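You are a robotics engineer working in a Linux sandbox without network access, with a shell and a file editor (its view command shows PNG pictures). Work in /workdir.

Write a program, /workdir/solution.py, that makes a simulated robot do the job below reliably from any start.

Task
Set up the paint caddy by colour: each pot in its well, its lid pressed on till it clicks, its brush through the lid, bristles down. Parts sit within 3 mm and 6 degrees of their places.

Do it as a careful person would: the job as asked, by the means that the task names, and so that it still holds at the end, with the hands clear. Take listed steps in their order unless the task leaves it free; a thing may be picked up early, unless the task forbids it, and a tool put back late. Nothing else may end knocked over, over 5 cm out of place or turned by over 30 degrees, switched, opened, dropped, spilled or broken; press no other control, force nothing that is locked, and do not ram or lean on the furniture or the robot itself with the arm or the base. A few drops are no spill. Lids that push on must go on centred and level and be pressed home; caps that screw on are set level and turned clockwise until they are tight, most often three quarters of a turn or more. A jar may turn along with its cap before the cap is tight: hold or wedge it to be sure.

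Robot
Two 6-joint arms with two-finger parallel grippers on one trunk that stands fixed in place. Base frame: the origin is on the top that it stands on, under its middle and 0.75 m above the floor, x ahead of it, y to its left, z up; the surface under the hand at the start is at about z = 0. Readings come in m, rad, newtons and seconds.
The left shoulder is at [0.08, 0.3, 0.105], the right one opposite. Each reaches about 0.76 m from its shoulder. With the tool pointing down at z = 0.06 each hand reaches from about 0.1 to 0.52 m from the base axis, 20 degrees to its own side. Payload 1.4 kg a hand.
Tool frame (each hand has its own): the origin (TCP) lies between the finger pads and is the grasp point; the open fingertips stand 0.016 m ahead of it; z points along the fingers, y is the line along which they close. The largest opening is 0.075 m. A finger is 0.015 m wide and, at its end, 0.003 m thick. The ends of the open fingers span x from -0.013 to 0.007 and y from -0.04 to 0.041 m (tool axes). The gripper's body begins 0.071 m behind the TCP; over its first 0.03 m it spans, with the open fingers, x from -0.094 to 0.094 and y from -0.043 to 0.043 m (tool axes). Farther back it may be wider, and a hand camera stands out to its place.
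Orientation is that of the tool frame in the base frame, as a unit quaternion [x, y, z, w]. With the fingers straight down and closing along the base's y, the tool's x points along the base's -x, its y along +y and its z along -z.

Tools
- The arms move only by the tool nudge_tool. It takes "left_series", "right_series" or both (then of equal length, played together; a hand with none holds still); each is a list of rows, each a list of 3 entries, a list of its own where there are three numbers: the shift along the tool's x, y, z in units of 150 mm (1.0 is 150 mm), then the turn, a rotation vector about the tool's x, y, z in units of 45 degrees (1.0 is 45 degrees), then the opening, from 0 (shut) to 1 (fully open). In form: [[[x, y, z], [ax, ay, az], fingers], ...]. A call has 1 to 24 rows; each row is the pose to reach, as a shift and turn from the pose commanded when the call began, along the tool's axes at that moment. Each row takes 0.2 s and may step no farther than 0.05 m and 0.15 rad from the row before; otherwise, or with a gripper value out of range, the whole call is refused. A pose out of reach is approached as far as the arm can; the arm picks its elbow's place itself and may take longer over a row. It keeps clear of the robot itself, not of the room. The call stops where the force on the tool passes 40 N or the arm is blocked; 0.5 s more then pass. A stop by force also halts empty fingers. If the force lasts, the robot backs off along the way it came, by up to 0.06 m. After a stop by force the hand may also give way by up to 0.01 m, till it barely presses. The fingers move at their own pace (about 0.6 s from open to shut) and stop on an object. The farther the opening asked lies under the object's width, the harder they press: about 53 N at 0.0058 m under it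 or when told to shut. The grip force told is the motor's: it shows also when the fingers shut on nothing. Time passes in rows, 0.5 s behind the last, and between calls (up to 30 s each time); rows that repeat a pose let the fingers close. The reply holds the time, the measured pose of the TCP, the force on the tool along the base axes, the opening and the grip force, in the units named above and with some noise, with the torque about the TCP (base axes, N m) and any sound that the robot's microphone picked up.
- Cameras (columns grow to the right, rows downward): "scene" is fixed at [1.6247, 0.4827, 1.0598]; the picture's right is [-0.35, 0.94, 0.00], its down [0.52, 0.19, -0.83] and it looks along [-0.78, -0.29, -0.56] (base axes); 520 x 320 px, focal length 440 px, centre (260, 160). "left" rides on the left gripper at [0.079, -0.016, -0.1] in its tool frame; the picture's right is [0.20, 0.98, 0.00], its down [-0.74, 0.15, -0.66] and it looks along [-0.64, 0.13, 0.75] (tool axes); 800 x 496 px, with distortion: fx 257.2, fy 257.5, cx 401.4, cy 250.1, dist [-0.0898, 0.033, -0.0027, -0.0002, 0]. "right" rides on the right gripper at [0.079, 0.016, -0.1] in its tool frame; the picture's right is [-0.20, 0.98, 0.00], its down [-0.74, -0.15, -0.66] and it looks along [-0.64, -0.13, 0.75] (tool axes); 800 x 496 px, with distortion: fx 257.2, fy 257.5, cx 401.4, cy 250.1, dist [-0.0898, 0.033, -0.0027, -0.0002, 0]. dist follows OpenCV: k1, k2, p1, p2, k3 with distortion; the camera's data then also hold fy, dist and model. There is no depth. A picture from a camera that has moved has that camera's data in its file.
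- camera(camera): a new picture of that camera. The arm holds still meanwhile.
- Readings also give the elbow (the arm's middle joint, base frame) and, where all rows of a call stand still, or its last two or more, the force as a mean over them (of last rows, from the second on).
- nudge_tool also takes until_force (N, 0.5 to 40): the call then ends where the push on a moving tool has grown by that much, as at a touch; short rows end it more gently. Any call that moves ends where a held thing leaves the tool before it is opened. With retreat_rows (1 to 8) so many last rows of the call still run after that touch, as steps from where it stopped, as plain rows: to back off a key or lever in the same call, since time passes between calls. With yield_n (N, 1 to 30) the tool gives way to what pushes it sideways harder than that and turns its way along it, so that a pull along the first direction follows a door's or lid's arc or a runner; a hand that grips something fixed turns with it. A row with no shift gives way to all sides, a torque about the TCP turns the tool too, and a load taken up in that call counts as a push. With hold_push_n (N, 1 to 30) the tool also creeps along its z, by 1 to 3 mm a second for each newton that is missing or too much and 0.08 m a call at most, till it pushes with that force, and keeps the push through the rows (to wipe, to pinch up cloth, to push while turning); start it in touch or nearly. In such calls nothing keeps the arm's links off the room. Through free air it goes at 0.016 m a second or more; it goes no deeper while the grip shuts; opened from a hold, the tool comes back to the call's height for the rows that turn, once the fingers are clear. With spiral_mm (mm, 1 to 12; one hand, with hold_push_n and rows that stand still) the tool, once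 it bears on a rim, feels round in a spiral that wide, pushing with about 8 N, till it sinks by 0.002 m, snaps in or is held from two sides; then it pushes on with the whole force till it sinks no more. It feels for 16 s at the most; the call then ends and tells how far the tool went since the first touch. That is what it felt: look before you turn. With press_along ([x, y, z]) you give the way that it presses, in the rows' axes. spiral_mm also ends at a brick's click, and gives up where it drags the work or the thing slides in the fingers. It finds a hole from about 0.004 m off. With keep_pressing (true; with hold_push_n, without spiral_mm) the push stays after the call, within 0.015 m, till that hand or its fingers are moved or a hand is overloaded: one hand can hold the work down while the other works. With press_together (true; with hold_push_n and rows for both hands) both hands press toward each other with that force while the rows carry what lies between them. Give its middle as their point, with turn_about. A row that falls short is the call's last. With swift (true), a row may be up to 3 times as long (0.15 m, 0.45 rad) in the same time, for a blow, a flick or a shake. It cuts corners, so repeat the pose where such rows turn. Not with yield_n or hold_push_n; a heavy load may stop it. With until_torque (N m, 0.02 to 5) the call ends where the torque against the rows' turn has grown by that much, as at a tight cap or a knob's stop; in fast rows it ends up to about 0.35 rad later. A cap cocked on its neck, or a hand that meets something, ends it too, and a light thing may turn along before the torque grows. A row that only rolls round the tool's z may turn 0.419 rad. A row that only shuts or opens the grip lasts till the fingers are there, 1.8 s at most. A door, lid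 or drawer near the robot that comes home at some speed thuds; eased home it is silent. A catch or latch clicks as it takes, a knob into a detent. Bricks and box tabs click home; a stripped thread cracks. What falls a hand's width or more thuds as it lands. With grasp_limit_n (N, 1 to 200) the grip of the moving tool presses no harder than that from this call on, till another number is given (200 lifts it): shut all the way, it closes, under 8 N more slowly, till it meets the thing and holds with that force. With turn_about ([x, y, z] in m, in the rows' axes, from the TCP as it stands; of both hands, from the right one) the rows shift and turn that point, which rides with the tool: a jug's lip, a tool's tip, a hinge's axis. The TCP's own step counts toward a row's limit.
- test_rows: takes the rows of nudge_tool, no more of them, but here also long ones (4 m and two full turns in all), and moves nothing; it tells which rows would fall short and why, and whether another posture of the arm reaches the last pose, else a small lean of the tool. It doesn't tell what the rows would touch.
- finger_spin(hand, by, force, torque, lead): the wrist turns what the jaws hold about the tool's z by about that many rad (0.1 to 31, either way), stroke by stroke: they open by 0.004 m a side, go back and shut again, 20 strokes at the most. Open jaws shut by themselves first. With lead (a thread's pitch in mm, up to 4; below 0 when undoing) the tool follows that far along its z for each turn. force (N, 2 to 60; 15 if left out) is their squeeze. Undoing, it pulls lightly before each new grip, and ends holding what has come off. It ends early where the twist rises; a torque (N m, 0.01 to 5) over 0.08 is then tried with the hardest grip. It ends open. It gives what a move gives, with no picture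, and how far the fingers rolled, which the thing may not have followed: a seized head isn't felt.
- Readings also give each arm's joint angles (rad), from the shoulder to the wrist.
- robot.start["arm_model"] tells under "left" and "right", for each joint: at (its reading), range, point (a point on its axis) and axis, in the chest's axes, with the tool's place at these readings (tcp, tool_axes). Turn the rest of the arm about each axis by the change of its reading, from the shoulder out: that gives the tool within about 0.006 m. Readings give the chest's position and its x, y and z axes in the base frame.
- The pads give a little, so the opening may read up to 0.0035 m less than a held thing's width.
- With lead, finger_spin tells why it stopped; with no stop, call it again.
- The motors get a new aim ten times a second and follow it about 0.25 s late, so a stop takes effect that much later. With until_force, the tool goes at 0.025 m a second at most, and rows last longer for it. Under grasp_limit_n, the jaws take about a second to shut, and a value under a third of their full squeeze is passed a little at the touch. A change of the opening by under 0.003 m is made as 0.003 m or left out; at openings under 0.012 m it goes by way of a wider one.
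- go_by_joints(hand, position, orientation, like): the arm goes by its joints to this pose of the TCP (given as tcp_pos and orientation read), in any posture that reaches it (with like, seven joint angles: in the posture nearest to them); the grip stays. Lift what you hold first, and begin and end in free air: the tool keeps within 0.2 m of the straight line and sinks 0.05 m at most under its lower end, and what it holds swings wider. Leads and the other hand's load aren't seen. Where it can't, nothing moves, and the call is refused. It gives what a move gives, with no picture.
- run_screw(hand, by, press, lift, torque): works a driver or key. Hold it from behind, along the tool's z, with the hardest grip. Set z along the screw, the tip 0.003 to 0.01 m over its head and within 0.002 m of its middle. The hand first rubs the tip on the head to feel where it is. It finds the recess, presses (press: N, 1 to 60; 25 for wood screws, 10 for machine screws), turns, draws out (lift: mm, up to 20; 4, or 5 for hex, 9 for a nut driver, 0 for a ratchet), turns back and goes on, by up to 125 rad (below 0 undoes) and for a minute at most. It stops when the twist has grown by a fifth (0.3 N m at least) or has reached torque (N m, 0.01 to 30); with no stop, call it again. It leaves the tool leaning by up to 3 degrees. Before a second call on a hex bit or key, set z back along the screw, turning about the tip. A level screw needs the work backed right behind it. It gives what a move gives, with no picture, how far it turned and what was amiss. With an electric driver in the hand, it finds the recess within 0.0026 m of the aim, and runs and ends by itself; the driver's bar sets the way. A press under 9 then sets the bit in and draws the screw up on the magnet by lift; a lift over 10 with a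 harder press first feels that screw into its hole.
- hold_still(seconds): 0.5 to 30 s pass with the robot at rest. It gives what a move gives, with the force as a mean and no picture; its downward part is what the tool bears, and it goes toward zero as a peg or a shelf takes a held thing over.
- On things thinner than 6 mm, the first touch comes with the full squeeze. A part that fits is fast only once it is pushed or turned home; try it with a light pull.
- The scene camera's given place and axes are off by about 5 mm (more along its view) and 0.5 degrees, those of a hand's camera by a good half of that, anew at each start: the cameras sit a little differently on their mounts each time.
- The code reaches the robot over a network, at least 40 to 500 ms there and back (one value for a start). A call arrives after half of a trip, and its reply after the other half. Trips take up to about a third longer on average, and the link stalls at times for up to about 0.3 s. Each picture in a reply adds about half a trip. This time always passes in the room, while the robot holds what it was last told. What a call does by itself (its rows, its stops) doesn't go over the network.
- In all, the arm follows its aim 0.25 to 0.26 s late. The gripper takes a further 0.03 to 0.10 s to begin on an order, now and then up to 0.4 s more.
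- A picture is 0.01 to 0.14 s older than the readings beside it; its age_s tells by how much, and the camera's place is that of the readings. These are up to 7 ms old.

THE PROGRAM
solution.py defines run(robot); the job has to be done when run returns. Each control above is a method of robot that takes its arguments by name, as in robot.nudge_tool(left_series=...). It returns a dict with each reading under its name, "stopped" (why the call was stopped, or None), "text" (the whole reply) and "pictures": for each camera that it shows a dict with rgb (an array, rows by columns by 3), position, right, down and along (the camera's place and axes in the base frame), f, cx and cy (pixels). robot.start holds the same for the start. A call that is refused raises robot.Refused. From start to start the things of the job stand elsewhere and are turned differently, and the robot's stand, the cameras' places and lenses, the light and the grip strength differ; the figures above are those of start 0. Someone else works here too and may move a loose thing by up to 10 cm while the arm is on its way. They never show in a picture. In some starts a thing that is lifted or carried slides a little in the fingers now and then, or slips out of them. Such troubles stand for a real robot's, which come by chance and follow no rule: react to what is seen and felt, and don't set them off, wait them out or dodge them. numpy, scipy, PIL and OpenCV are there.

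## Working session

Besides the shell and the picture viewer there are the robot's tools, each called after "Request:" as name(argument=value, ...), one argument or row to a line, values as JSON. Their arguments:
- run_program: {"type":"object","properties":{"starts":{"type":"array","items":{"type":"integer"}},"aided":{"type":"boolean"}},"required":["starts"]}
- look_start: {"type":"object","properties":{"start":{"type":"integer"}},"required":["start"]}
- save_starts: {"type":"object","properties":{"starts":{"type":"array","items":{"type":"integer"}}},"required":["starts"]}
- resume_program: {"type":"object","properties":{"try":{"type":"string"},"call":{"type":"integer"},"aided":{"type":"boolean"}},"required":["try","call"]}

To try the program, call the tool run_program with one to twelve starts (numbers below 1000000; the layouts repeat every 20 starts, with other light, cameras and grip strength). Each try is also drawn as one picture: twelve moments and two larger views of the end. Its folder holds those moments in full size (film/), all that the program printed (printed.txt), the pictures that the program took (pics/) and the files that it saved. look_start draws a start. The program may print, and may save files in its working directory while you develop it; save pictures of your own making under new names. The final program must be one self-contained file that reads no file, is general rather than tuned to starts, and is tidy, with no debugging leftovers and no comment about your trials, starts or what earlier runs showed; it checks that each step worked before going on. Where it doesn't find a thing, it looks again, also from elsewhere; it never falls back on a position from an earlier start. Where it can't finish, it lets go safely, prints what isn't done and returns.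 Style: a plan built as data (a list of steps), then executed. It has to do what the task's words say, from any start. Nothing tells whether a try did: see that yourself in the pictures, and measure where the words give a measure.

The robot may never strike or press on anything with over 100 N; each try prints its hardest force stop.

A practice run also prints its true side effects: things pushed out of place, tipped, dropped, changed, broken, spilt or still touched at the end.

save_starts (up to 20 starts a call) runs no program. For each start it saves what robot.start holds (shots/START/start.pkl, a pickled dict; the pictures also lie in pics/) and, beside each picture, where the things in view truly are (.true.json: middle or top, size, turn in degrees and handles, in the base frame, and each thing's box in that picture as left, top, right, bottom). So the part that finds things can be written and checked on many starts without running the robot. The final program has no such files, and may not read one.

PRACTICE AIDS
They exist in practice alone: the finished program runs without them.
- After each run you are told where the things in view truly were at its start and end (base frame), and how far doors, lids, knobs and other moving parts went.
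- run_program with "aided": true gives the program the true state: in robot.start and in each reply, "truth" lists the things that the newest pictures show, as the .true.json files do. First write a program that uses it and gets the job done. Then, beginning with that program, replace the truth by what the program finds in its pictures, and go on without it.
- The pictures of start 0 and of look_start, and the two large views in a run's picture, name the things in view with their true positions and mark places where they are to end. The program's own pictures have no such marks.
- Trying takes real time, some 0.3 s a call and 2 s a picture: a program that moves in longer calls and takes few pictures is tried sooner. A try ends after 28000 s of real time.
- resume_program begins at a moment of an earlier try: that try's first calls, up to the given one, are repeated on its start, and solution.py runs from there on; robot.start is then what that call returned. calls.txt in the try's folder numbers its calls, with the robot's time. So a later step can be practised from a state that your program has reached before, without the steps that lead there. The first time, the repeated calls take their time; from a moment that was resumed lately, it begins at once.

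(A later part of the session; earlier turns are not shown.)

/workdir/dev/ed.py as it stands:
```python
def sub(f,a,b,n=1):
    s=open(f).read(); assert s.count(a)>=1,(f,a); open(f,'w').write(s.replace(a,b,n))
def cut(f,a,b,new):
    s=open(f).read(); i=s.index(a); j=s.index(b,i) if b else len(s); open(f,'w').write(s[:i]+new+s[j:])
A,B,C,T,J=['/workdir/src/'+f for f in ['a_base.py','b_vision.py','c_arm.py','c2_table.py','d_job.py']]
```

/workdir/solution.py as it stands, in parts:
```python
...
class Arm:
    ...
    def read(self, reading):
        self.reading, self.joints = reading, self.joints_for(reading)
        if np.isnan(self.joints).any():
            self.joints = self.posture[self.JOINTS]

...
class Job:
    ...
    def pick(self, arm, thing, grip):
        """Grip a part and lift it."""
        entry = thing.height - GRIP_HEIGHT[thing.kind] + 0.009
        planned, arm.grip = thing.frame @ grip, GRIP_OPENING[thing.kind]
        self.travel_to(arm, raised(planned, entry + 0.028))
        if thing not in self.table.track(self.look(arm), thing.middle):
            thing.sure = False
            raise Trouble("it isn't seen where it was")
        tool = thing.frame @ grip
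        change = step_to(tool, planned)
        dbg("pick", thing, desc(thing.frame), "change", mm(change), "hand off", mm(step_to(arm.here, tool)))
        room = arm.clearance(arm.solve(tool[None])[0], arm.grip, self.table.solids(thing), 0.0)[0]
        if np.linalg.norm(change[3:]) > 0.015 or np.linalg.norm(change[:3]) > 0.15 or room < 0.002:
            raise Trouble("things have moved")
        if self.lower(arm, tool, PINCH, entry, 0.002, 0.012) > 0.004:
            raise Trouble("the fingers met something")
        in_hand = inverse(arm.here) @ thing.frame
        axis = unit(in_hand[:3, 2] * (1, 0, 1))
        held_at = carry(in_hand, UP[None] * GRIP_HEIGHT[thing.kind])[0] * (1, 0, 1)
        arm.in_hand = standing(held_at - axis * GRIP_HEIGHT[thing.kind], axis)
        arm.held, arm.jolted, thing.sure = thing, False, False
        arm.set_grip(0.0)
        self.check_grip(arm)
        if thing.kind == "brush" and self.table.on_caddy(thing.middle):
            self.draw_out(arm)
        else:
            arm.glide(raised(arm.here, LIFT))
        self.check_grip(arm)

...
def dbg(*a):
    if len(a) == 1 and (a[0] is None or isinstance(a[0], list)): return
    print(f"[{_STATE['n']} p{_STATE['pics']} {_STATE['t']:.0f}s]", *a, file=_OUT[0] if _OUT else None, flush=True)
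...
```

```bash
cd /workdir && cat src/c_arm.py
```

```text
# ---------------------------------------------------------------- the arms

class Arm:
    """One arm: its kinematics, what has been learnt of its errors, and its moves.

    The robot reads and is commanded in poses that are off by some degrees; true(joints) is the corrected pose.
    """

    JOINTS = [0, 1, 3, 4, 5, 6]
    TRAVEL = np.array([0.4, 0.35, 0.25, 0.2, 0.2, 0.1])  # metres that a radian of each joint counts for
    STIFFNESS = np.array([80, 80, 80, 40, 10, 10])  # N m a radian
    # Joint offsets, sag of three joints, turn and shift of the tool, shift of the base.
    ERROR_SPREAD = np.array([0.02] + [0.04] * 5 + [0.05] * 3 + [0.01] * 3 + [0.003] * 3 + [0.002] * 3)

    def __init__(self, robot, name):
        self.robot, self.name = robot, name
        model, chest = robot.start["arm_model"][name], np.array(robot.start["chest position"])
        self.zero, self.limits, self.points, axes = (
            np.array(model[key], float)[self.JOINTS] for key in ("at", "range", "point", "axis"))
        self.points, self.axes = self.points + chest, unit(axes)
        self.tool = pose(model["tcp"] + chest, Rotation.from_matrix(np.transpose(model["tool_axes"])).as_matrix())
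        wrist = self.points[5] + self.axes[5] * dot(self.points[4] - self.points[5], self.axes[5])
        self.wrist = carry(inverse(self.tool), wrist[None])
        self.links = np.linalg.norm(np.diff(np.vstack([self.points[1:4], wrist]), axis=0), axis=1)
        self.angles_at_zero = self.angles(self.tool)
        self.signs = np.sign(np.diag(self.angles(self.chain(self.zero + 0.01 * np.eye(6))[0]) - self.angles_at_zero))
        self.side = np.sign(self.points[0, 1])
        self.foot = Solids([POLE, (pose(self.points[0] * (1, 1, 0) - (0.028, 0, 0)), FOOT_HALF, False)])
        self.errors, self.offset, self.sightings = np.zeros(len(self.ERROR_SPREAD)), np.eye(4), []
        self.held, self.in_hand, self.jolted = None, None, False
        self.grip, self.clicks = FULL_OPENING, 0
        self.drift = np.zeros(3)  # by how much its brushes end beside where it means to stand them
        self.note(robot.start)
        self.command, self.shunned = self.reading, np.empty((0, 6))
        self.mount = self.given_mount = inverse(self.reading) @ camera_pose(robot.start["pictures"][name])

    def chain(self, joints):
        """The tool's pose and the joints' places."""
        frame, places = np.eye(4), []
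        for k, (point, axis) in enumerate(zip(self.points, self.axes)):
            spin = turn(np.multiply.outer(joints[..., k] - self.zero[k], axis))
            frame = frame @ pose(point - spin @ point, spin)
            places.append(carry(frame, point[None])[..., 0, :])
        return frame @ self.tool, np.stack(places, -2)

    def angles(self, frames):
        """The joints' angles but for their zeros and signs; NaN out of reach."""
        wrist = carry(frames, self.wrist)[..., 0, :] - self.points[0]
        heading = np.arctan2(wrist[..., 1], wrist[..., 0])
        axes = turn(np.multiply.outer(-heading, UP)) @ frames[..., :3, :3]
        pitch = np.arctan2(axes[..., 0, 2], -axes[..., 2, 2]) - np.pi / 2
        shoulder = self.points[1] - self.points[0]
        out = np.hypot(wrist[..., 0], wrist[..., 1]) - np.hypot(*shoulder[:2]) - self.links[2] * np.cos(pitch)
        up = wrist[..., 2] - shoulder[2] - self.links[2] * np.sin(pitch)
        upper, fore = self.links[:2]
        cosine = (out ** 2 + up ** 2 - upper ** 2 - fore ** 2) / (2 * upper * fore)
        bend = np.arccos(np.where(np.abs(cosine) < 1, cosine, np.nan))
        rise = np.arctan2(up, out) + np.arctan2(fore * np.sin(bend), upper + fore * np.cos(bend))
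        hinge = np.stack([np.sin(pitch), 0 * pitch, -np.cos(pitch)], -1)
        roll = np.arctan2(dot(hinge, axes[..., 1]), dot(hinge, axes[..., 0]))
        return np.stack([heading, rise, bend, pitch - rise + bend, np.arcsin(axes[..., 1, 2]), roll], -1)

    def joints_for(self, readings):
        return self.zero + self.signs * (self.angles(readings) - self.angles_at_zero)

    def modelled(self, joints, errors):
        tool, places = self.chain(joints)
        middle = (tool[..., None, :3, 3] + places[..., 3:4, :]) / 2
        lever = np.linalg.norm(middle[..., :2] - self.points[0, :2], axis=-1) - np.linalg.norm(
            places[..., 1:4, :2] - self.points[0, :2], axis=-1)
        joints = joints + errors[:6]
        joints[..., 1:4] += errors[6:9] * lever
        return pose(errors[15:]) @ self.chain(joints)[0] @ pose(errors[12:15], turn(errors[9:12]))

    def misses(self, errors, caddy):
        """How badly these errors explain the sightings of the caddy."""
        joints, eyes, seen, weights = (np.array(part) for part in zip(*self.sightings))
        expected = eyes @ inverse(self.modelled(joints, errors) @ self.mount) @ caddy
        return np.r_[np.ravel(weights @ step_to(expected, seen)[..., None]), errors / self.ERROR_SPREAD]

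    def true(self, joints):
        return self.offset @ self.modelled(joints, self.errors)

    def solve(self, goals, margin=0.1):
        """The joints that truly bring the tool to the goals, and whether they keep clear of their limits."""
        readings, lost = goals, False
        for _ in range(4):
            joints = self.joints_for(readings)
            lost = np.isnan(joints).any(-1)
            joints = np.where(lost[..., None], self.zero, joints)
            better = readings @ inverse(self.true(joints)) @ goals
            readings = np.where(lost[..., None, None], readings, better)
        room = np.minimum(joints - self.limits[:, 0], self.limits[:, 1] - joints).min(-1)
        return joints, ~lost & (room > margin) & (self.bend(joints) > 0.15 + 2 * margin)

    def bend(self, joints):
        """How far the elbow is from straight."""
        return (joints[..., 2] - self.zero[2]) * self.signs[2] + self.angles_at_zero[2]

    def balls(self, opening):
        """Balls (x, y, z, radius) that fill the hand."""
        boom = np.linspace((-0.01, 0, -0.11), self.mount[:3, 3] + (0.003, 0, -0.003), 7)
        fingers = [(FINGER_BALLS + [0, opening / 2, 0, 0]) * [1, side, 1, 1] for side in (-1, 1)]
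        return np.vstack([*fingers, BODY_BALLS, np.c_[boom, [0.009] * 6 + [0.018]]])

    def leeway(self, joints, opening):
        """How far the hand is from what the robot reckons to be its own body, for each row of joints."""
        (tool, places), balls = self.chain(joints), self.balls(opening)
        hand, upper_arm = carry(tool, balls[:, :3]), np.linspace(places[:, 1], places[:, 2], 7, axis=1)
        own = distance(hand[:, :, None], upper_arm[:, None]).min(2) - 0.048
        return (np.minimum(own, self.foot.distance(hand) - 0.004) - balls[:, 3]).min(1)

    def clearance(self, joints, opening, solids, floor, loaded=True):
        """The least distance of the arm and its load from the solids, the floor and the robot, for each row."""
        balls = self.balls(opening)
        if self.held and loaded:
            load = self.held.balls()
            balls = np.vstack([balls, np.c_[carry(self.in_hand, load[:, :3]), load[:, 3]]])
        hand, places = carry(self.true(joints), balls[:, :3]), self.chain(joints + self.errors[:6])[1]
        links = np.hstack([np.linspace(places[:, k], places[:, k + 1], 7, axis=1) for k in (1, 2)] + [places[:, 4:5]])
        near = np.minimum(solids.distance(hand), hand[..., 2] - floor) - balls[:, 3]
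        return np.min([near.min(1), solids.distance(links).min(1) - 0.038, self.leeway(joints, opening)], axis=0)

    def note(self, reply):
        rotation = Rotation.from_quat(reply[f"{self.name}_orientation"]).as_matrix()
        self.posture = np.array(reply[f"{self.name}_joint angles"])
        self.read(pose(reply[f"{self.name}_tcp_pos"], rotation))
        self.opening = reply[f"{self.name}_finger_gap"]
        self.force = np.array(reply[f"{self.name}_ft_force"])
        self.clicks += any(sound in str(reply.get("heard")) for sound in ("snap", "click"))

    def read(self, reading):
        self.reading, self.joints = reading, self.joints_for(reading)
        if np.isnan(self.joints).any():
            self.joints = self.posture[self.JOINTS]

    def picture(self):
        picture = self.robot.camera(camera=self.name)["pictures"][self.name]
        self.read(camera_pose(picture) @ inverse(self.given_mount))
        self.offset = np.eye(4)
        return View(picture, self.here @ self.mount)

    def holding(self):
        dbg("gap %.1f" % mm(self.opening))
        return -0.006 < self.opening - 2 * self.held.radius < 0.003

    @property
    def here(self):
        return self.true(self.joints)

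    def take_up(self):
        """Make the robot's command a known one: at the start, and after a stop."""
        self.command = raised(self.reading, 0.004)
        orientation = Rotation.from_matrix(self.command[:3, :3]).as_quat()
        with suppress(self.robot.Refused):
            self.note(self.robot.go_by_joints(hand=self.name, position=self.command[:3, 3].tolist(),
                                              orientation=orientation.tolist(), like=self.posture.tolist()))

    def play(self, commands):
        """Go through poses in the robot's own terms."""
        while len(commands):
            part, commands = np.array(commands[:24]), commands[24:]
            steps = step_to(inverse(self.command) @ part, np.eye(4))
            rows = [[(s[3:] / 0.15).tolist(), (s[:3] / (np.pi / 4)).tolist(), self.grip / FULL_OPENING] for s in steps]
            reply = self.robot.nudge_tool(**{f"{self.name}_series": rows})
            self.note(reply)
            self.command = part[-1]
            if reply["stopped"] or "out of reach" in reply["text"]:
                self.take_up()
                raise Trouble(f"the {self.name} arm was stopped: {reply['stopped'] or 'out of reach'}")

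    def aim(self, command, pace=0.015):
        """Move the command in a straight line."""
        step = step_to(command, self.command)
        count = int(np.ceil(max(np.linalg.norm(step[3:]) / pace, np.linalg.norm(step[:3]) / 0.08, 1e-9)))
        self.play(moved(self.command, np.outer(np.arange(1, count + 1) / count, step)))

    def joints_at(self, goal):
        joints, reachable = self.solve(goal, margin=0.0)
        if not reachable:
            raise Trouble(f"the {self.name} arm can't reach")
        return joints

    def glide(self, goal):
        """Move straight to a true pose, give or take the lag of the joints."""
        self.aim(self.chain(self.joints_at(goal))[0])

    def levers(self, joints, point):
        """How a point of the hand moves with each joint."""
        places = carry(self.true(joints[..., None, :] + 1e-4 * np.eye(7, 6)), point[None])[..., 0, :]
        return (places[..., :6, :] - places[..., 6:, :]) / 1e-4

    def creep(self, goal, point=UP * 0, aside=(0, 0)):
        """Take a short step to a true pose, keeping the lag of the joints so that it cancels.

        On the way a point of the hand is shifted aside, without the shoulder, which sticks the most.
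        """
        step = self.joints_at(goal) - self.joints
        step[[0, 2, 3]] += np.linalg.solve(self.levers(self.joints, point)[[0, 2, 3]].T, (*aside, 0))
        lag = self.joints_for(self.command) - self.joints
        lag[(lag * step < 0) & (np.abs(step) > (0.001, 0.004, 0.004, 0.004, 0.004, 0.004))] = 0
        self.aim(self.chain(self.joints + lag + step)[0], pace=0.012)

    def pressing(self, joints, point, force):
        """The aims of the springy joints that push a point of the hand straight down with this force."""
        return joints - force * self.levers(joints, point)[..., 2] / self.STIFFNESS

    def press(self, point, force):
        self.aim(self.chain(self.pressing(self.joints, point, force))[0], pace=0.006)

    def follow(self, route):
        """Go through the joint angles of a route, easing in and out at each of them."""
        commands = []
        for start, end in zip(route, route[1:]):
            poses = self.chain(np.linspace(start, end, 21))[0]
            steps = step_to(poses[1:], poses[:-1])
            need = max(np.linalg.norm(steps[:, 3:], axis=1).max() / 0.026,
                       np.linalg.norm(steps[:, :3], axis=1).max() / 0.08)
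            share = np.linspace(0, 1, int(20 * need) + 3)[1:]
            share = share - 0.5 * np.sin(2 * np.pi * share) / (2 * np.pi)
            commands += list(self.chain(start + np.outer(share, end - start))[0])
        self.play(commands + commands[-1:])

        self.grip = opening
        try:
            self.play([self.command])
        except Trouble:
            self.play([self.command])  # from where it has stopped

    def postures(self, azimuths, radii, heights, turns, tilts):
        """The reachable ones of all such postures; angles are in degrees and count toward the other arm."""
        mixes = itertools.product(azimuths, radii, heights, turns, tilts)
        azimuth, radius, height, swing, tilt = np.transpose(list(mixes))
        azimuth, yaw = -self.side * np.radians([azimuth, azimuth + swing])
        places = np.c_[self.points[0, :2] + radius[:, None] * np.c_[np.cos(azimuth), np.sin(azimuth)], height]
        joints, reachable = self.solve(pose(places, pointing(yaw, np.radians(tilt))))
        return joints[reachable]

    def sees(self, joints, points):
        """Which of the points lie in the clear part of the picture, for each row of joints."""
        local = carry(inverse(self.true(joints) @ self.mount), points)
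        x, y = local[..., 0] / local[..., 2], local[..., 1] / local[..., 2]
        ahead = (local[..., 2] > 0) & (np.linalg.norm(local, axis=-1) < SIGHT)
        return ahead & (np.abs(x) < 1.1) & (y > -0.8) & (y < -0.15)

    def rate(self, tools, lift, opening, solids, force):
        """The cost of working and pressing at each of the tool poses, coming from and leaving to lift above it."""
        joints, reachable = self.solve(backed(tools[..., None, :, :], np.linspace(0, lift, 4)))
        reachable = reachable.all(-1)
        costs, joints = np.full(reachable.shape, np.inf), joints[reachable]
        if len(joints):
            room = self.clearance(joints.reshape(-1, 6), opening, solids, MAT - 0.012, False).reshape(-1, 4).min(1)
            pressed = self.pressing(joints[:, 0], PINCH, force)
            room = np.minimum(room, self.leeway(pressed, opening) + 0.004)
            joints = np.hstack([joints, pressed[:, None]])
            wrist = joints[:, 0, 4:] - self.limits[4:].mean(1)
            end = np.minimum(joints - self.limits[:, 0], self.limits[:, 1] - joints).min((1, 2))
            bend = self.bend(joints).min(1)
            strain = dot(wrist, wrist * (2.0, 0.4)) + 0.05 / np.maximum(end, 1e-3) + 0.3 / bend ** 2
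            strain += 3 * (distance(joints[:, :1], self.shunned) < 0.3).sum(1)
            costs[reachable] = np.where(room > 0.004, 0.04 / np.clip(room, 0.004, 0.02) + strain, np.inf)
        return costs

    def route(self, goal, solids, floor):
        """Joint angles to go through on a clear way to the goal."""
        def room(joints):
            return self.clearance(joints, max(self.opening, self.grip), solids, floor)

        def clear(a, b):
            length = distance(*self.true(np.array([a, b]))[:, :3, 3]) + 0.1 * np.abs(b - a).max()
            joints = np.linspace(a, b, int(length / 0.014) + 3)
            from_ends = distance(self.true(joints)[:, None, :3, 3], self.true(ends)[:, :3, 3])
            return (room(joints) > np.minimum((at_ends + 0.15 * from_ends).min(1), 0.018)).all()

        ends = np.array([self.joints, goal])
        at_ends = np.minimum(room(ends), 0.018) - 0.003
        if clear(*ends):
            return ends
        random = np.random.default_rng(0)
        for scatter in (0.15, 0.3, 0.5):
            vias = ends[0] + np.outer(random.uniform(-0.2, 1.2, 500).clip(0, 1), ends[1] - ends[0])
            vias += scatter * random.normal(size=vias.shape) * (0.7, 1, 1, 1, 0.5, 0.5)
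            vias = vias[((vias > self.limits[:, 0] + 0.1) & (vias < self.limits[:, 1] - 0.1)).all(1)]
            vias = vias[self.bend(vias) > 0.35]
            nodes = np.vstack([ends, vias[room(vias) > 0.022][:90]])
            costs = distance(nodes[:, None] * self.TRAVEL, nodes * self.TRAVEL) + 0.05
            checked = set()
            for _ in range(250):
                lengths, onward = dijkstra(costs, indices=1, return_predecessors=True)
                if np.isinf(lengths[0]):
                    break
                path = [0]
                while path[-1] != 1:
                    path.append(onward[path[-1]])
                for a, b in zip(path, path[1:]):
                    if (a, b) not in checked and not clear(nodes[a], nodes[b]):
                        costs[a, b] = costs[b, a] = 0
                        break
                    checked.add((a, b))
                else:
                    return nodes[path]
        raise Trouble(f"no clear way for the {self.name} arm")
```

```bash
cd /workdir && cat src/c2_table.py; cat dev/build.py; cat dev/sum.sh
```

```text
# ---------------------------------------------------------------- the table

class Table:
    """What is known of the caddy and the parts, and how pictures add to it."""

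    def __init__(self):
        self.caddy, self.layout, self.sleeves = None, None, {}
        self.parts = {(kind, colour): Thing(kind, colour) for kind in KINDS for colour in COLOURS}

    def rings(self, caddy, layout=None):
        return [Thing("ring", colour, caddy @ pose(well)) for colour, well in zip(layout or self.layout, WELLS)]

    def landmarks(self):
        return self.rings(self.caddy) + [t for t in self.parts.values() if t.kind == "lid" and self.home(t)]

    def seat(self, thing):
        """Where the foot of a part belongs: in the middle of its well, a lid half way from there to its pot."""
        middle, pot = carry(self.caddy, WELLS)[self.layout.index(thing.colour)], self.parts["pot", thing.colour]
        if thing.kind == "lid" and self.home(pot):
            middle = (middle + pot.middle) / 2
        return np.r_[middle[:2], SEAT[thing.kind]]

    def home(self, thing):
        """Whether a part is in its place. The well holds a pot and its lid; a brush is loose and needs a margin."""
        if not thing.sure or (thing.kind == "lid" and not thing.clicked):
            return False
        lenience = np.interp(thing.placings, (2, 5), (0, 1)) if thing.kind == "brush" else 2
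        off = distance(thing.middle, self.seat(thing) + UP * thing.height / 2)
        return off < 0.002 + 0.001 * lenience and lean(thing.frame) < 1 + 1.5 * lenience

    def beneath(self, thing):
        """The parts that have to be home before this one."""
        return [self.parts[kind, thing.colour] for kind in KINDS[:KINDS.index(thing.kind)]]

    def solids(self, thing=None, sleeves=True):
        """All that may be in the way of handling or seeing a part."""
        if self.caddy is None:
            return Solids([POLE])
        others = [t for t in self.parts.values() if t.frame is not None and t is not thing]
        alike = [t for t in others + self.rings(self.caddy) if thing and t.colour == thing.colour]
        others = [t for t in others if t not in alike] + list(self.sleeves.values()) * sleeves
        fixed = [POLE, (raised(self.caddy, -CADDY_HALF[2]), CADDY_HALF, False)]
        return Solids(fixed + [t.solid() for t in others], [t.solid() for t in alike])

    def spot_caddy(self, view):
        """The caddy's pose as the picture has it, found from nothing but the rings' colours.

        Lids may lie beside it as if they were a row of wells, so each ring has to match.
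        """
        for discs in view.ring_grids()[:8]:
            layout, centres = [COLOURS[d[0]] for d in discs], np.array([d[1] for d in discs])
            if self.layout not in (None, layout):
                continue
            across = centres[3:].mean(0) - centres[:3].mean(0)
            frame = pose(centres.mean(0), turn(UP * np.arctan2(across[1], across[0])))

            def misses(step):
                wells = carry(moved(frame, step), WELLS)
                return np.r_[np.ravel(view.pixels(wells) - view.pixels(centres)), 3 * step / LOOSE]

            frame = moved(frame, least_squares(misses, np.zeros(6), x_scale=LOOSE).x)
            fit = view.align(self.rings(frame, layout), frame, LOOSE, Solids([POLE]))
            frame = fit.motion @ frame
            each = [view.align([ring], frame, SLACK, Solids([POLE]), (3,)) for ring in self.rings(frame, layout)]
            dbg("spot", layout, desc(frame), fit, each)
            if fit.good(0.85, 0.6) and lean(frame) < 10 and all(ring.good(0.3, 0.3) for ring in each):
                self.layout = layout
                return frame
        return None

    def sight(self, arm, joints, view, guess):
        """Note where the picture has the caddy, as evidence of the arm's errors."""
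        marks = self.landmarks() if guess is self.caddy else self.rings(guess)
        fit = view.align(marks, guess, LOOSE / 5, self.solids() if guess is self.caddy else Solids([POLE]))
        dbg("sight", arm.name, fit, "off", mm(step_to(fit.motion @ guess, guess)))
        if not fit.good(0.7, 0.0):
            return False
        noise = fit.doubt + np.diag(SLACK ** 2)
        arm.sightings.append((joints, view.eye, fit.motion @ guess, np.linalg.cholesky(np.linalg.inv(noise)).T))
        return True

    def calibrate(self, arms):
        """Fit the errors of the arms and the caddy's place to all sightings."""
        def caddy(values):
            return pose((*values[:2], CADDY_TOP), turn(UP * values[2]))

        def misses(values):
            return np.concatenate([arm.misses(errors, caddy(values))
                                   for arm, errors in zip(arms, np.split(values[3:], len(arms)))])

        start = np.r_[self.caddy[:2, 3], np.arctan2(self.caddy[1, 0], self.caddy[0, 0])]
        values = least_squares(misses, np.concatenate([start] + [arm.errors for arm in arms]), x_scale=0.01).x
        self.caddy = caddy(values)
        for arm, errors in zip(arms, np.split(values[3:], len(arms))):
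            arm.errors = errors

    def anchor(self, arm, view):
        """Correct the arm's idea of its own pose by the rings and lids in view."""
        view.anchored = self.sight(arm, arm.joints, view, self.caddy)
        if view.anchored:
            arm.errors = least_squares(arm.misses, arm.errors, args=(self.caddy,), x_scale=0.01, loss="soft_l1").x
            view.eye = arm.here @ arm.mount
            arm.offset = inverse(view.align(self.landmarks(), arm.here, SLACK, self.solids(), (3, 3)).motion)
            view.eye = arm.here @ arm.mount

    def showing(self, kind, frame):
        """The shape that a part shows where it is, and the height below which it can't be seen."""
        if kind == "lid" or lean(frame) > 30:
            return kind, -1.0
        if self.on_caddy(frame[:3, 3]):
            return kind, MOUTH[kind] + 0.004
        return "stub" if kind == "brush" else kind, -1.0

    def on_caddy(self, points, margin=0.0):
        local = (points - self.caddy[:3, 3]) @ self.caddy[:3, :3]
        return (np.abs(local[..., :2]) < np.add(CADDY_HALF[:2], margin)).all(-1)

    def match(self, view, thing, frame, spread, windows=(10, 5, 3, 3)):
        """The part's pose in the picture, from a guess at it, and the fit."""
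        shape, above = self.showing(thing.kind, frame)
        pivot, solids = pose(frame[:3, 3] + frame[:3, 2] * min(thing.height / 2, WAIST)), self.solids(thing)
        fit = max((view.align([Thing(kind, thing.colour, frame)], pivot, spread, solids, windows, above)
                   for kind in [shape] + ["shaft"] * (shape == "brush")), key=lambda fit: fit.matched)
        return fit.motion @ frame, fit

    def settle(self, view, thing, frame):
        """Like match, for a part that sits in its place."""
        return self.match(view, thing, frame, SEATED[thing.kind], (6, 4, 3, 3))

    def votes(self, view, thing, frames):
        shape, above = self.showing(thing.kind, frames[0])
        return view.votes(shape, thing.colour, frames, above)

    def hole(self, view, brush):
        """The middle of the hole in a brush's lid, measured anew, as the brush may have pushed the lid along."""
        lid = self.beneath(brush)[-1]
        found = lid.clicked and self.recheck(view, lid, lid.frame)
        return np.r_[(lid.middle if found else self.seat(brush))[:2], SEAT["brush"] + WAIST]

    def stand_in_lid(self, view, brush):
        """Like match, for a brush that stands upright in its lid or has tipped against the edge of the hole."""
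        hole = self.hole(view, brush)
        leaning = pose(hole, turn(LEANS)) @ pose(-UP * WAIST)
        frames = [pose(hole - UP * WAIST), *leaning[self.votes(view, brush, leaning).argsort()[-3:]]]
        frame, fit = max((self.settle(view, brush, frame) for frame in frames), key=lambda match: match[1].matched)
        top = carry(frame, UP[None] * brush.height)[0]
        aside = (top - hole) * (1, 1, 0)
        dbg("top", brush, mm(aside), "lid", mm(hole - self.seat(brush))[:2])
        waist = hole + capped(0.7 * aside, PLAY)
        axis = unit(top - waist) if np.linalg.norm(aside) > TIPPED else UP
        return standing(waist - axis * WAIST, axis), fit

    def locate(self, view, thing, guess):
        """Like match, but a part is taken to be in its place or upright on the mat unless it plainly isn't."""
        seat = self.seat(thing)
        if thing.kind == "brush" and lean(guess) < 30:
            if not self.on_caddy(guess[:3, 3]):
                return self.match(view, thing, pose((*guess[:2, 3], MAT)), SLEEVED, (16, 10, 5, 3, 3))
            return self.stand_in_lid(view, thing)
        if thing.clicked or distance(guess[:3, 3], seat) < 0.01:
            return self.settle(view, thing, pose(seat))
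        frame, fit = self.match(view, thing, guess, FREE)
        foot = Thing(thing.kind, frame=frame if fit.good() else guess).middle * (1, 1, 0) + MAT * UP
        upright, check = self.match(view, thing, pose(foot), STANDING, (8, 4, 3))
        if fit.good(0.8) and (fit.matched > 1.12 * check.matched or not check.good()):
            return frame, fit
        return upright, check

    def search(self, views, thing, around, reach):
        """The pose of a part that stands on the mat within reach of a place, or None."""
        feet = spots(0.004, MAT).reshape(-1, 3)
        feet = feet[(distance(feet[:, :2], around[:2]) < reach) & ~self.on_caddy(feet, thing.radius - 0.006)]
        probes = [(0, 0, 0.11)] if thing.kind == "brush" else [(x, 0, thing.height / 2) for x in (-0.012, 0.012)]
        own, others = COLOURS.index(thing.colour), self.solids(thing, sleeves=False)
        likely = np.array([distance(feet, view.eye[:3, 3]) < SIGHT for view in views])
        for view, hits in zip(views, likely):
            labels, glare = view.label_at(view.pixels(feet[hits, None] + probes))
            hits[hits] = (labels == own).any(1) & ((labels == own) | glare).all(1)
            hits[hits] = ~others.hide(view.eye[:3, 3], feet[hits] + np.mean(probes, axis=0))
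        some = likely.any(0)
        some[some] = others.distance(feet[some] + UP * thing.height / 2) > thing.radius / 2
        if not some.any():
            return None
        frames, likely = pose(feet[some]), likely[:, some]
        votes = np.zeros(likely.shape)
        for view, hits, row in zip(views, likely, votes):
            if hits.any():
                row[hits] = self.votes(view, thing, frames[hits])
        score = votes.sum(0)
        for _ in range(3):
            best = score.argmax()
            foot = frames[best, :3, 3]
            if score[best] < -0.2:
                break
            worth = [(likely[k, best] + votes[k, best]) / distance(view.eye[:3, 3], foot)
                     for k, view in enumerate(views)]
            frame, fit = self.locate(views[np.argmax(worth)], thing, frames[best])
            dbg("search", thing, mm(foot), votes[:, best], "->", desc(frame), fit)
            if fit.good(np.interp(score[best], (0.2, 0.4, 1.4, 1.5), (0.9, 0.75, 0.75, 0.6)), 0.6):
                return frame
            score[distance(frames[:, :3, 3], foot) < 0.02] = -np.inf
        return None

    def recheck(self, view, thing, guess):
        """Whether the picture shows the part about where it is guessed to be; one that is plainly gone is forgotten."""
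        if self.on_caddy(guess[:3, 3]) and not view.anchored:
            return False
        frame, fit = self.locate(view, thing, guess)
        if self.on_caddy(guess[:3, 3]): dbg("check", thing, desc(pose(-self.seat(thing)) @ frame), fit)  # dbg
        if fit.good(0.6, 0.4):
            self.record(thing, frame)
            return True
        if fit.coverage > 0.5 and fit.support < 0.4 and not thing.clicked:
            if thing.frame is not None: dbg("GONE", thing, fit)  # dbg
            thing.forget()
        return False

    def verify(self, view, thing):
        """Whether a part is still home, as far as the picture can tell."""
        if view.anchored and self.home(thing):
            fit = self.settle(view, thing, pose(self.seat(thing)))[1]
            dbg("verify", thing, fit)
            if fit.coverage > 0.5 and fit.support < 0.35:
                thing.forget()
        return self.home(thing)

    def track(self, view, around):
        """Check the loose parts near a place against the picture and seek the lost ones; gives those that it shows."""
        loose = [t for t in self.parts.values() if not self.home(t)]
        loose = [t for t in loose if t.kind != "brush" or not t.sure or distance(t.middle, around) < 0.02]
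        seen = []
        for thing in loose:
            guess = thing.frame
            if guess is None and thing.last_seen is not None and self.on_caddy(thing.last_seen):
                guess = pose(self.seat(thing))
            if guess is not None and distance(guess[:2, 3], around[:2]) < NEAR and self.recheck(view, thing, guess):
                seen.append(thing)
        for thing in loose:
            if thing not in seen and not thing.clicked:
                frame = self.search([view], thing, around, NEAR if thing.sure else np.inf)
                if frame is not None:
                    self.record(thing, frame)
                    seen.append(thing)
        return seen

    def record(self, thing, frame, sure=True):
        if thing.last_seen is not None and sure and distance(Thing(thing.kind, frame=frame).middle, thing.last_seen) > 0.008: dbg("MOVED", thing, mm(thing.last_seen), "->", desc(frame))  # dbg
        thing.frame = standing(frame[:3, 3], frame[:3, 2])
        thing.last_seen, thing.sure, thing.sought_from = thing.middle, sure, []
        if sure and thing.kind == "brush" and lean(frame) < 6 and not self.on_caddy(thing.middle):
            self.sleeves[thing.colour] = Thing("sleeve", frame=pose((*thing.middle[:2], MAT)))

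    def measure_load(self, arm, view):
        """Measure how the held part sits in the fingers; gives whether that worked."""
        def match(frame):
            body, funnel = (Thing(kind, thing.colour, frame) for kind in (thing.kind, "funnel"))
            fit = max((view.align(shapes, pose(pinch[:3, 3], frame[:3, :3]), spread, self.solids(thing), windows)
                       for shapes in [[body]] + [[body, funnel]] * (thing.kind == "lid")), key=lambda fit: fit.matched)
            dbg("load", thing, fit, "swell %.2f" % getattr(view, "swell", 0), "slip", mm(step_to(inverse(pinch) @ fit.motion @ frame @ inverse(arm.in_hand) @ pose(PINCH), np.eye(4))))
            return fit.motion @ frame, fit

        thing, pinch = arm.held, arm.here @ pose(PINCH)
        spread = STEADY if thing.kind == "brush" and not arm.jolted else PINCHED
        windows = (20, 10, 5, 3, 3) if thing.kind == "brush" else (10, 5, 3, 3)
        frame, fit = match(arm.here @ arm.in_hand)
        if not fit.good(0.75, 0.2):
            slips = np.array([(0, a, 0, x, 0, z) for a in np.arange(-0.9, 0.91, 0.06)
                              for x in np.arange(-12, 13, 3) / 1000 for z in np.arange(-12, 25, 3) / 1000])
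            frames = pinch @ moved(np.eye(4), slips) @ pose(-PINCH) @ arm.in_hand
            slid, check = match(frames[view.votes(thing.kind, thing.colour, frames).argmax()])
            if check.good(0.6, 0.2) and check.matched > 1.3 * fit.matched:
                frame, fit = slid, check
        if not fit.good(0.5, 0.2):
            return False
        thing.frame, arm.in_hand = frame, inverse(arm.here) @ frame
        return True

    def thread_load(self, arm, view):
        """Correct how the held brush is taken to sit in the fingers, knowing that it passes through its lid."""
        frame, hole = arm.held.frame, self.hole(view, arm.held)
        miss = hole - frame[:3, 3] - frame[:3, 2] * (hole[2] - frame[2, 3]) / frame[2, 2]
        dbg("thread", arm.held, "miss", mm(miss), "lid", mm(hole - self.seat(arm.held))[:2])
        arm.in_hand = inverse(arm.here) @ pose(miss - capped(miss, PLAY / 2)) @ frame
import sys,re
src=''.join(open('/workdir/src/'+f).read() for f in ['a_base.py','b_vision.py','c_arm.py','c2_table.py','d_job.py'])
if 'final' in sys.argv:
    src=''.join(l for l in src.splitlines(True) if not l.rstrip().endswith('# dbg') and not l.lstrip().startswith('dbg('))
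else:
    src+=open('/workdir/dev/shim.py').read()
    for a in sys.argv[1:]:
        if a.endswith('.pkl'):
            import base64,zlib
            src+='\nRESUME=%r\n'%base64.b64encode(zlib.compress(open(a,'rb').read())).decode()
        elif a.endswith('.py'): src+='\n'+open(a).read()
        elif '=' in a: src+='\n'+a+'\n'
open('/workdir/solution.py','w').write(src)
#!/bin/bash
# sum.sh RUN: the notable lines
for d in /workdir/runs/$1*; do echo "== $d"; grep -v "   sink\|gap \|sight \|search \| go \|glide\|   turn\|CHECK\|load \|press \|check \|inspect \|hover \|choose .*\]$\| pick \|heard: snap\|mount\| spot \|left [-0-9.]* [a-z]* [a-z]* $\|True home True" $d/dbg.txt | cut -c1-${2:-150}; grep relay $d/dbg.txt | cut -c1-150; done
```

```bash
cd /workdir && cat src/b_vision.py
```

```text
# ---------------------------------------------------------------- seeing

def camera_pose(picture):
    axes = np.transpose([picture["right"], picture["down"], picture["along"]])
    return pose(picture["position"], Rotation.from_matrix(axes).as_matrix())


def colour_labels(image):
    hue, strength, light = cv2.split(cv2.cvtColor(cv2.GaussianBlur(image, (0, 0), 0.7) / 255, cv2.COLOR_RGB2HSV))
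    hue = np.where(hue > 330, hue - 360, hue)
    orange = ((hue < 26) & (strength > 0.33)) | ((hue < 33) & (strength > 0.68) & (light > 0.85))
    yellow = (hue > 38) & (hue < 75) & (strength > np.where(hue > 46, 0.33, 0.55))
    tests = [(hue < 9) & (strength > 0.3), (hue > 10) & orange, yellow,
             (hue > 95) & (hue < 165) & (strength > 0.2), (hue > 200) & (hue < 240) & (strength > 0.25),
             (hue > 248) & (hue < 305) & (strength > 0.18)]
    return np.select([test & (light > 0.04) for test in tests], range(6), PLAIN).astype(np.uint8)


class Fit:
    """The motion that brings a model onto the picture, its covariance, and how well the model then matches."""

    def __init__(self, motion, doubt, matched, visible, total):
        self.motion, self.doubt, self.matched = motion, doubt, matched
        self.support = matched / max(visible, 1)
        self.coverage = visible / max(total, 1)

    def good(self, support=0.7, coverage=0.35):
        return self.support >= support and self.coverage >= coverage and self.matched >= 20


class View:
    """A picture from a hand camera; eye is the camera's pose."""

    def __init__(self, picture, eye):
        rgb = picture["rgb"].astype(np.float32)
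        rows, columns = rgb.shape[:2]
        gripper = rgb[int(0.81 * rows):int(0.95 * rows), int(0.4 * columns):int(0.6 * columns)]
        grey = gripper.mean((0, 1)) * (0.96, 1, 0.975)
        self.image = rgb * (grey[1] / grey).astype(np.float32)
        self.labels = colour_labels(self.image)
        clipped = (cv2.GaussianBlur(rgb, (0, 0), 0.7) > 240).sum(2)
        pale = self.image.min(2) > 0.7 * self.image.max(2)
        self.glare = clipped > pale  # overexposed: it may be of any colour
        self.labels[:2] = self.labels[-2:] = self.labels[:, :2] = self.labels[:, -2:] = BLIND
        self.focal = np.array([picture["f"], picture.get("fy", picture["f"])])
        self.centre = np.array([picture["cx"], picture["cy"]])
        self.distortion = picture.get("dist", np.zeros(5))
        self.eye, self.anchored = eye, False

    def pixels(self, points, eye=None):
        eye = self.eye if eye is None else eye
        local = (points - eye[:3, 3]) @ eye[:3, :3]
        flat = np.clip(local[..., :2] / np.maximum(local[..., 2:], 1e-6), -4, 4)
        flat[local[..., 2] < 0.01] = 4
        x, y = flat[..., 0], flat[..., 1]
        k1, k2, p1, p2, k3 = self.distortion
        r = x * x + y * y
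        skew = np.stack([2 * p1 * x * y + p2 * (r + 2 * x * x), p1 * (r + 2 * y * y) + 2 * p2 * x * y], -1)
        return (flat * (1 + r * (k1 + r * (k2 + r * k3)))[..., None] + skew) * self.focal + self.centre

    def label_at(self, pixels):
        """The pixels' labels, and whether they glare."""
        at = np.clip(np.rint(pixels), 0, np.array(self.labels.shape[::-1]) - 1).astype(int)
        labels = self.labels[at[..., 1], at[..., 0]]
        return labels, self.glare[at[..., 1], at[..., 0]] & (labels != BLIND)

    def cover_fingers(self, mount, opening):
        for hull in FINGER_HULLS:
            pair = [(hull + [0, opening / 2, 0]) * [1, side, 1] for side in (-1, 1)]
            for corners in pair if opening > 0.02 else [np.vstack(pair)]:  # a narrow gap lies in deep shade
                shape = cv2.convexHull(np.rint(self.pixels(corners, mount)).astype(np.int32))
                cv2.fillConvexPoly(self.labels, shape, BLIND)
                cv2.polylines(self.labels, [shape], True, BLIND, 3)
        self.labels[int(0.75 * len(self.labels)):] = BLIND

    def edges(self, pixels, normals, colours, window):
        """How far along each normal the colour ends, whether it does, and whether that can be told."""
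        offsets = np.arange(-window - 2, window + 2.01, 0.5)
        line = (pixels[:, None] + offsets[:, None] * normals[:, None]).astype(np.float32)
        values = cv2.remap(self.image, line[..., 0], line[..., 1], cv2.INTER_LINEAR)
        labels, glare = self.label_at(line)
        own = labels == colours[:, None]
        hue = unit((values * own[..., None]).sum(1, keepdims=True))
        values = values - 0.7 * hue * dot(values, hue)[..., None]  # shading counts less than a change of colour
        slope = np.linalg.norm(values[:, 6:-2] - values[:, 2:-6], axis=2)
        ends = (own | glare)[:, :-8] & ~own[:, 8:] & (labels[:, 8:] != BLIND)
        score = slope * ends * np.where(glare[:, 8:], 0.15, 1)
        rows, best = np.arange(len(pixels)), np.clip(score.argmax(1), 2, slope.shape[1] - 3)
        best += np.stack([slope[rows, best + k] for k in (-1, 0, 1)]).argmax(0) - 1
        before, peak, after = (slope[rows, best + k] for k in (-1, 0, 1))
        fine = np.clip((after - before) / (2 * np.maximum(2 * peak - before - after, 1e-6)), -1, 1)
        inside, outside = len(offsets) // 2 - 5, len(offsets) // 2 + 5
        telling = (own | (labels == PLAIN) & ~glare)[:, inside] & (~own & (labels != BLIND))[:, outside]
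        return offsets[4:-4][best] + 0.5 * fine, score.max(1) > 2, telling

    def align(self, things, pivot, spread, solids, windows=(10, 5, 3, 3), above=-1.0):
        """Fit the outlines of rigidly joined things, which may turn and shift by about spread in the frame pivot."""
        axes = block_diag(pivot[:3, :3], pivot[:3, :3], 1)
        values, prior = np.zeros(7), axes @ np.diag(np.r_[spread, SWELL] ** -2.0) @ axes.T
        step, swell = values[:6], values[6:]
        about, eye = pose(pivot[:3, 3]), self.eye[:3, 3]
        for window in windows:
            motion = moved(about, step) @ inverse(about)
            parts = [outline(t.kind, (motion @ t.frame)[None], eye, 64) for t in things]
            points, outward = (np.concatenate([part[k][part[2]] for part in parts]) for k in (0, 1))
            colours = np.concatenate([np.full(p[2].sum(), COLOURS.index(t.colour)) for p, t in zip(parts, things)])
            points = carry(inverse(motion), points)
            total = (points[:, 2] > above).sum()
            keep = ~solids.hide(eye, points) & (points[:, 2] > above)
            points, outward, colours = points[keep], outward[keep], colours[keep]
            if len(points) < 8:
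                return Fit(np.eye(4), np.eye(6), 0, 0, 1)
            now = carry(motion, points)
            start, tangent = self.pixels(now), unit(np.cross(outward, now - eye))
            normals = unit(self.pixels(now + 1e-4 * tangent) - start)[:, ::-1] * (1, -1)
            normals *= np.sign(dot(normals, self.pixels(now + 1e-4 * outward) - start))[:, None]
            offsets, found, telling = self.edges(start, normals, colours, window)
            for _ in range(4):
                now = carry(moved(about, step) @ inverse(about), points)
                here = self.pixels(now)
                miss = offsets - dot(here - start, normals) - swell
                slope = np.stack([dot(self.pixels(now + e) - here, normals) for e in 1e-5 * np.eye(3)], 1) / 1e-5
                jacobian = np.c_[np.cross(now - pivot[:3, 3] - step[3:], slope), slope, np.ones(len(now))]
                weight = found / (1 + (miss / (0.2 * window)) ** 2)
                information = jacobian.T @ (jacobian * weight[:, None])
                values += np.linalg.solve(information + prior, jacobian.T @ (weight * miss) - prior @ values)
        matched = found & (np.abs(miss) < 1.2)
        self.drawn = getattr(self, "drawn", []) + [(here, matched, telling | matched)]  # dbg
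        self.swell = swell[0]  # dbg
        doubt = np.linalg.inv(information + prior)[:6, :6]
        return Fit(moved(about, step) @ inverse(about), doubt, matched.sum(), (telling | matched).sum(), total)

    def votes(self, kind, colour, frames, above=-1.0):
        """For each frame, from -1 to 1, how well the colour's pixels agree with the thing being there."""
        points, outward, valid = outline(kind, frames, self.eye[:3, 3], 16)
        valid = valid & (points[..., 2] > above)
        (inside, glare), (outside, _) = (self.label_at(self.pixels(points + d * outward)) for d in (-0.003, 0.003))
        own = COLOURS.index(colour)
        agree = (inside == own) & (outside != own) & (outside != BLIND)
        return ((agree & valid).sum(1) - ((inside == PLAIN) & ~glare & valid).sum(1)) / np.maximum(valid.sum(1), 1)

    def ring_grids(self):
        """Sets of six discs, one of each colour, that lie as the wells do; the likeliest first."""
        cell = 0.004
        grid = spots(cell, CADDY_TOP)
        labels = self.label_at(self.pixels(grid))[0]
        radius = np.hypot(*np.mgrid[-14:15, -14:15]) * cell
        disc, rim = radius < 0.032, (radius > 0.042) & (radius < 0.054)
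        kernel = (disc / disc.sum() - rim / rim.sum()).astype(np.float32)
        discs = []
        for own in range(6):
            match = cv2.filter2D((labels == own).astype(np.float32), -1, kernel, borderType=cv2.BORDER_CONSTANT)
            for _ in range(3):
                _, best, _, (column, row) = cv2.minMaxLoc(match)
                if best > 0.5:
                    discs.append((own, grid[row, column]))
                cv2.circle(match, (column, row), 12, 0, -1)
        grids = []
        for (_, a), (_, b), (_, c) in itertools.permutations(discs, 3):
            along, across = b - a, c - a
            lengths = np.linalg.norm([along, across], axis=1)
            if np.abs(lengths - WELL_PITCH).max() > 0.028 or np.cross(across, along)[2] < 0.85 * lengths.prod():
                continue
            wanted = np.array([a + i * across + j * along for i in range(2) for j in range(3)])
            misses = np.linalg.norm(wanted[:, None] - np.array([d[1] for d in discs]), axis=2)
            chosen = [discs[k] for k in misses.argmin(1)]
            if misses.min(1).max() < 0.028 and len({d[0] for d in chosen}) == 6:
                grids.append((misses.min(1).sum(), chosen))
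        return [chosen for _, chosen in sorted(grids, key=lambda g: g[0])]


def finger_mount(views, mount, opening):
    """The camera's pose on the hand, shifted till the fingers' edges lie where the pictures show them."""
    share = np.linspace(0.08, 0.92, 12)[:, None]
    points = np.concatenate([(a + share * (b - a) + [0, opening / 2, 0]) * [1, side, 1]
                             for side in (-1, 1) for a, b in FINGER_EDGES])
    runs = np.diff(views[0].pixels(points, mount).reshape(6, 12, 2)[:, ::11], axis=1)
    normals = np.repeat(unit(runs[:, 0, ::-1] * (1, -1)), 12, axis=0)
    images = [cv2.GaussianBlur(np.log(view.image + 20), (0, 0), 1.0) for view in views]
    best = np.zeros(3)
    for reach, fine in (((8, 8, 16), 1.0), ((1, 1, 2), 0.25)):
        steps = np.meshgrid(*(np.arange(-r, r + 0.01, fine * r / reach[0]) for r in reach))
        shifts = best + np.stack(steps, -1).reshape(-1, 3) / 1000 @ mount[:3, :3].T
        at = views[0].pixels(points - shifts[:, None], mount)
        score = 0
        for image in images:
            sides = [(at + d * normals).astype(np.float32) for d in (-1, 1)]
            one, other = (cv2.remap(image, s[..., 0], s[..., 1], cv2.INTER_LINEAR) for s in sides)
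            score = score + np.sqrt(np.linalg.norm(one - other, axis=2)).mean(1)
        best = shifts[np.argmax(score)]
    return pose(best) @ mount
```

```bash
cd /workdir && cp -r src /tmp/src_020 && python3 - <<'EOF'
exec(open('dev/ed.py').read())
sub(J,'np.linalg.norm(change[:3]) > 0.15 or room','np.linalg.norm(change[:3]) > 0.05 or room')
EOF
python3 dev/build.py final && python3 -m py_compile solution.py && awk 'length>120' solution.py | head; python3 -m pyflakes solution.py 2>&1 | head; python3 -m pycodestyle --max-line-length=120 solution.py 2>&1 | head; grep -n "dbg\|mm(\|desc(\|truth\|ONLY" solution.py; wc -l solution.py; tail -40 solution.py
```

```text
python3.13: No module named pyflakes
python3.13: No module named pycodestyle
1497 solution.py
        """All pots, then the lids, then the brushes; of each kind the far row first."""
        def order(thing):
            x, y, _ = self.table.seat(thing) - self.table.caddy[:3, 3]
            return KINDS.index(thing.kind), x < 0, y

        parts = sorted(self.table.parts.values(), key=order)
        return [(self.set_up, thing) for thing in parts] + [(self.inspect,)]

    def undone(self):
        return [str(thing) for thing in self.table.parts.values() if not self.table.home(thing)]


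def mouth(thing, foot):
    """The height from which on a part may meet something on its way down to a place."""
    if foot[2] > MAT:
        return MOUTH[thing.kind]
    return SLEEVE_TOP if thing.kind == "brush" else MAT + 0.008


def hover(thing, foot):
    """How far above its place a part is brought before it is lowered."""
    return HOVER[thing.kind] - foot[2]




def run(robot):
    job = Job(robot)
    try:
        job.survey()
        plan = job.plan()
        for _ in range(3):
            if job.undone():
                for action, *arguments in plan:
                    action(*arguments)
    except (Trouble, robot.Refused) as trouble:
        print(f"Stopped: {trouble}.")
    with suppress(Trouble, robot.Refused):
        job.park(job.working)
    print(f"Not done: {', '.join(job.undone())}." if job.undone() else "The caddy is set up.")
```

```bash
cd /workdir && python3 - <<'EOF'
s=open('dev/build.py').read()
s=s.replace("not l.lstrip().startswith('dbg('))\n","not l.lstrip().startswith('dbg('))\n    src=re.sub(r'\\n{4,}','\\n\\n\\n',src)\n")
open('dev/build.py','w').write(s)
EOF
python3 dev/build.py final && cat > dev/lint.py <<'EOF'
import ast,collections,re
src=open('/workdir/solution.py').read()
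t=ast.parse(src)
loads=collections.Counter(); attrs_load=collections.Counter(); attrs_store=collections.Counter()
for n in ast.walk(t):
    if isinstance(n,ast.Name) and isinstance(n.ctx,ast.Load): loads[n.id]+=1
    if isinstance(n,ast.Attribute):
        (attrs_load if isinstance(n.ctx,ast.Load) else attrs_store)[n.attr]+=1
for n in t.body:
    if isinstance(n,(ast.FunctionDef,ast.ClassDef)) and not loads[n.name]: print('unused def',n.name)
    if isinstance(n,ast.Assign):
        for x in ast.walk(n):
            if isinstance(x,ast.Name) and isinstance(x.ctx,ast.Store) and not loads[x.id]: print('unused global',x.id)
    if isinstance(n,(ast.Import,ast.ImportFrom)):
        for a in n.names:
            if not loads[(a.asname or a.name).split('.')[0]]: print('unused import',a.name)
    if isinstance(n,ast.ClassDef):
        for m in n.body:
            if isinstance(m,ast.FunctionDef) and not m.name.startswith('__') and not attrs_load[m.name]: print('unused method',n.name,m.name)
for a in attrs_store:
    if not attrs_load[a]: print('unused attr',a)
for f in ast.walk(t):
    if isinstance(f,ast.FunctionDef):
        st={x.id for x in ast.walk(f) if isinstance(x,ast.Name) and isinstance(x.ctx,ast.Store)}|{a.arg for a in f.args.args}
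        ld={x.id for x in ast.walk(f) if isinstance(x,ast.Name) and isinstance(x.ctx,ast.Load)}
        for v in st-ld-{'_','self'}: print('unused local',f.name,v)
for i,l in enumerate(src.splitlines(),1):
    if len(l)>120: print('long',i)
    if l!=l.rstrip(): print('trail',i)
EOF
python3 dev/lint.py; grep -n "#" solution.py | cut -c1-170
```

```text
19:PLAIN, BLIND = 6, 7  # pixel labels besides the colours
21:# The kit. Profiles are (radius, height) from the foot up.
32:    "funnel": [(0.014, 0.0163)],  # its mouth, which stands out where the top of a lid shines
33:    "brush": [(0.0049, 0.0422), (0.0055, 0.11), (0.0051, 0.141), (0.0034, 0.1493)],  # its coloured handle
34:    "stub": [(0.0051, 0.0565), (0.0055, 0.11), (0.0051, 0.141), (0.0034, 0.1493)],  # what shows of it in a sleeve
37:PROFILES["shaft"] = PROFILES["brush"]  # without the top face, which may shine white
38:SEAT = {"pot": 0.017, "lid": 0.0605, "brush": 0.021}  # height of a part's foot when it is home
39:WAIST = 0.047  # where the lid's hole is on a brush that is home
40:PLAY = 0.0013  # of a brush in that hole
41:TIPPED = 0.0035  # a brush whose top is farther from the middle of the hole doesn't stand on its foot
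42:MOUTH = {"pot": CADDY_TOP, "lid": 0.073, "brush": 0.077}  # height of what it goes into
43:HOVER = {"pot": 0.105, "lid": 0.118, "brush": 0.118}  # height of its foot on the way there
47:STRIDE = {"pot": 0.006, "lid": 0.004, "brush": 0.008}  # of the steps by which it is lowered into its place
48:PAUSE = {"pot": 0.0, "lid": 0.002, "brush": 0.022}  # so far above its place it is pressed, or aimed once more
49:JAMMED = {"pot": 0.009, "lid": 0.0065, "brush": 0.012}  # stopped so far above its place, it rests on an edge
51:                  (11, -19, 0)]) / 10000  # where to try then
52:PRESS = (15, 20, 25, 29, 32, 35)  # newtons on a lid, till it clicks
54:TOUCH = 4.5  # newtons that tell a touch from the friction of the joints
55:SIGHT = 0.45  # how far a hand camera sees well
56:NEAR = 0.13  # parts so near the work are checked in each picture
59:# The hand, in the tool frame.
74:# Spreads of a turn and a shift.
85:STEADY = np.array([0.01, 0.005, 0.01, 0.0012, 0.001, 0.0025])  # a held brush that hasn't met anything
86:SWELL = 0.3  # pixels by which an outline may seem too wide or too narrow
95:# ---------------------------------------------------------------- geometry
188:POLE = (pose((0, 0, 0.5)), (0.05, 0.05, 0.5), True)  # the robot's trunk
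189:FOOT_HALF = (0.042, 0.106, 0.067)  # the room that the robot keeps free round the foot of an arm
198:        self.sure = False  # whether a picture has shown it at its frame
200:        self.sought_from = []  # the postures from which it has been looked for since it was last seen
297:# ---------------------------------------------------------------- seeing
339:        self.glare = clipped > pale  # overexposed: it may be of any colour
366:            for corners in pair if opening > 0.02 else [np.vstack(pair)]:  # a narrow gap lies in deep shade
380:        values = values - 0.7 * hue * dot(values, hue)[..., None]  # shading counts less than a change of colour
488:# ---------------------------------------------------------------- the arms
497:    TRAVEL = np.array([0.4, 0.35, 0.25, 0.2, 0.2, 0.1])  # metres that a radian of each joint counts for
498:    STIFFNESS = np.array([80, 80, 80, 40, 10, 10])  # N m a radian
499:    # Joint offsets, sag of three joints, turn and shift of the tool, shift of the base.
519:        self.drift = np.zeros(3)  # by how much its brushes end beside where it means to stand them
715:            self.play([self.command])  # from where it has stopped
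791:# ---------------------------------------------------------------- the table
1065:# ---------------------------------------------------------------- the job
1079:    # Getting about and looking.
1202:    # Choosing how.
1249:    # Handling.
1427:    # The steps.
```

```bash
cd /workdir && cp solution.py /tmp/final_021.py && md5sum solution.py
```

```text
2b510af20afb4d197208999025a0fcca  solution.py
```

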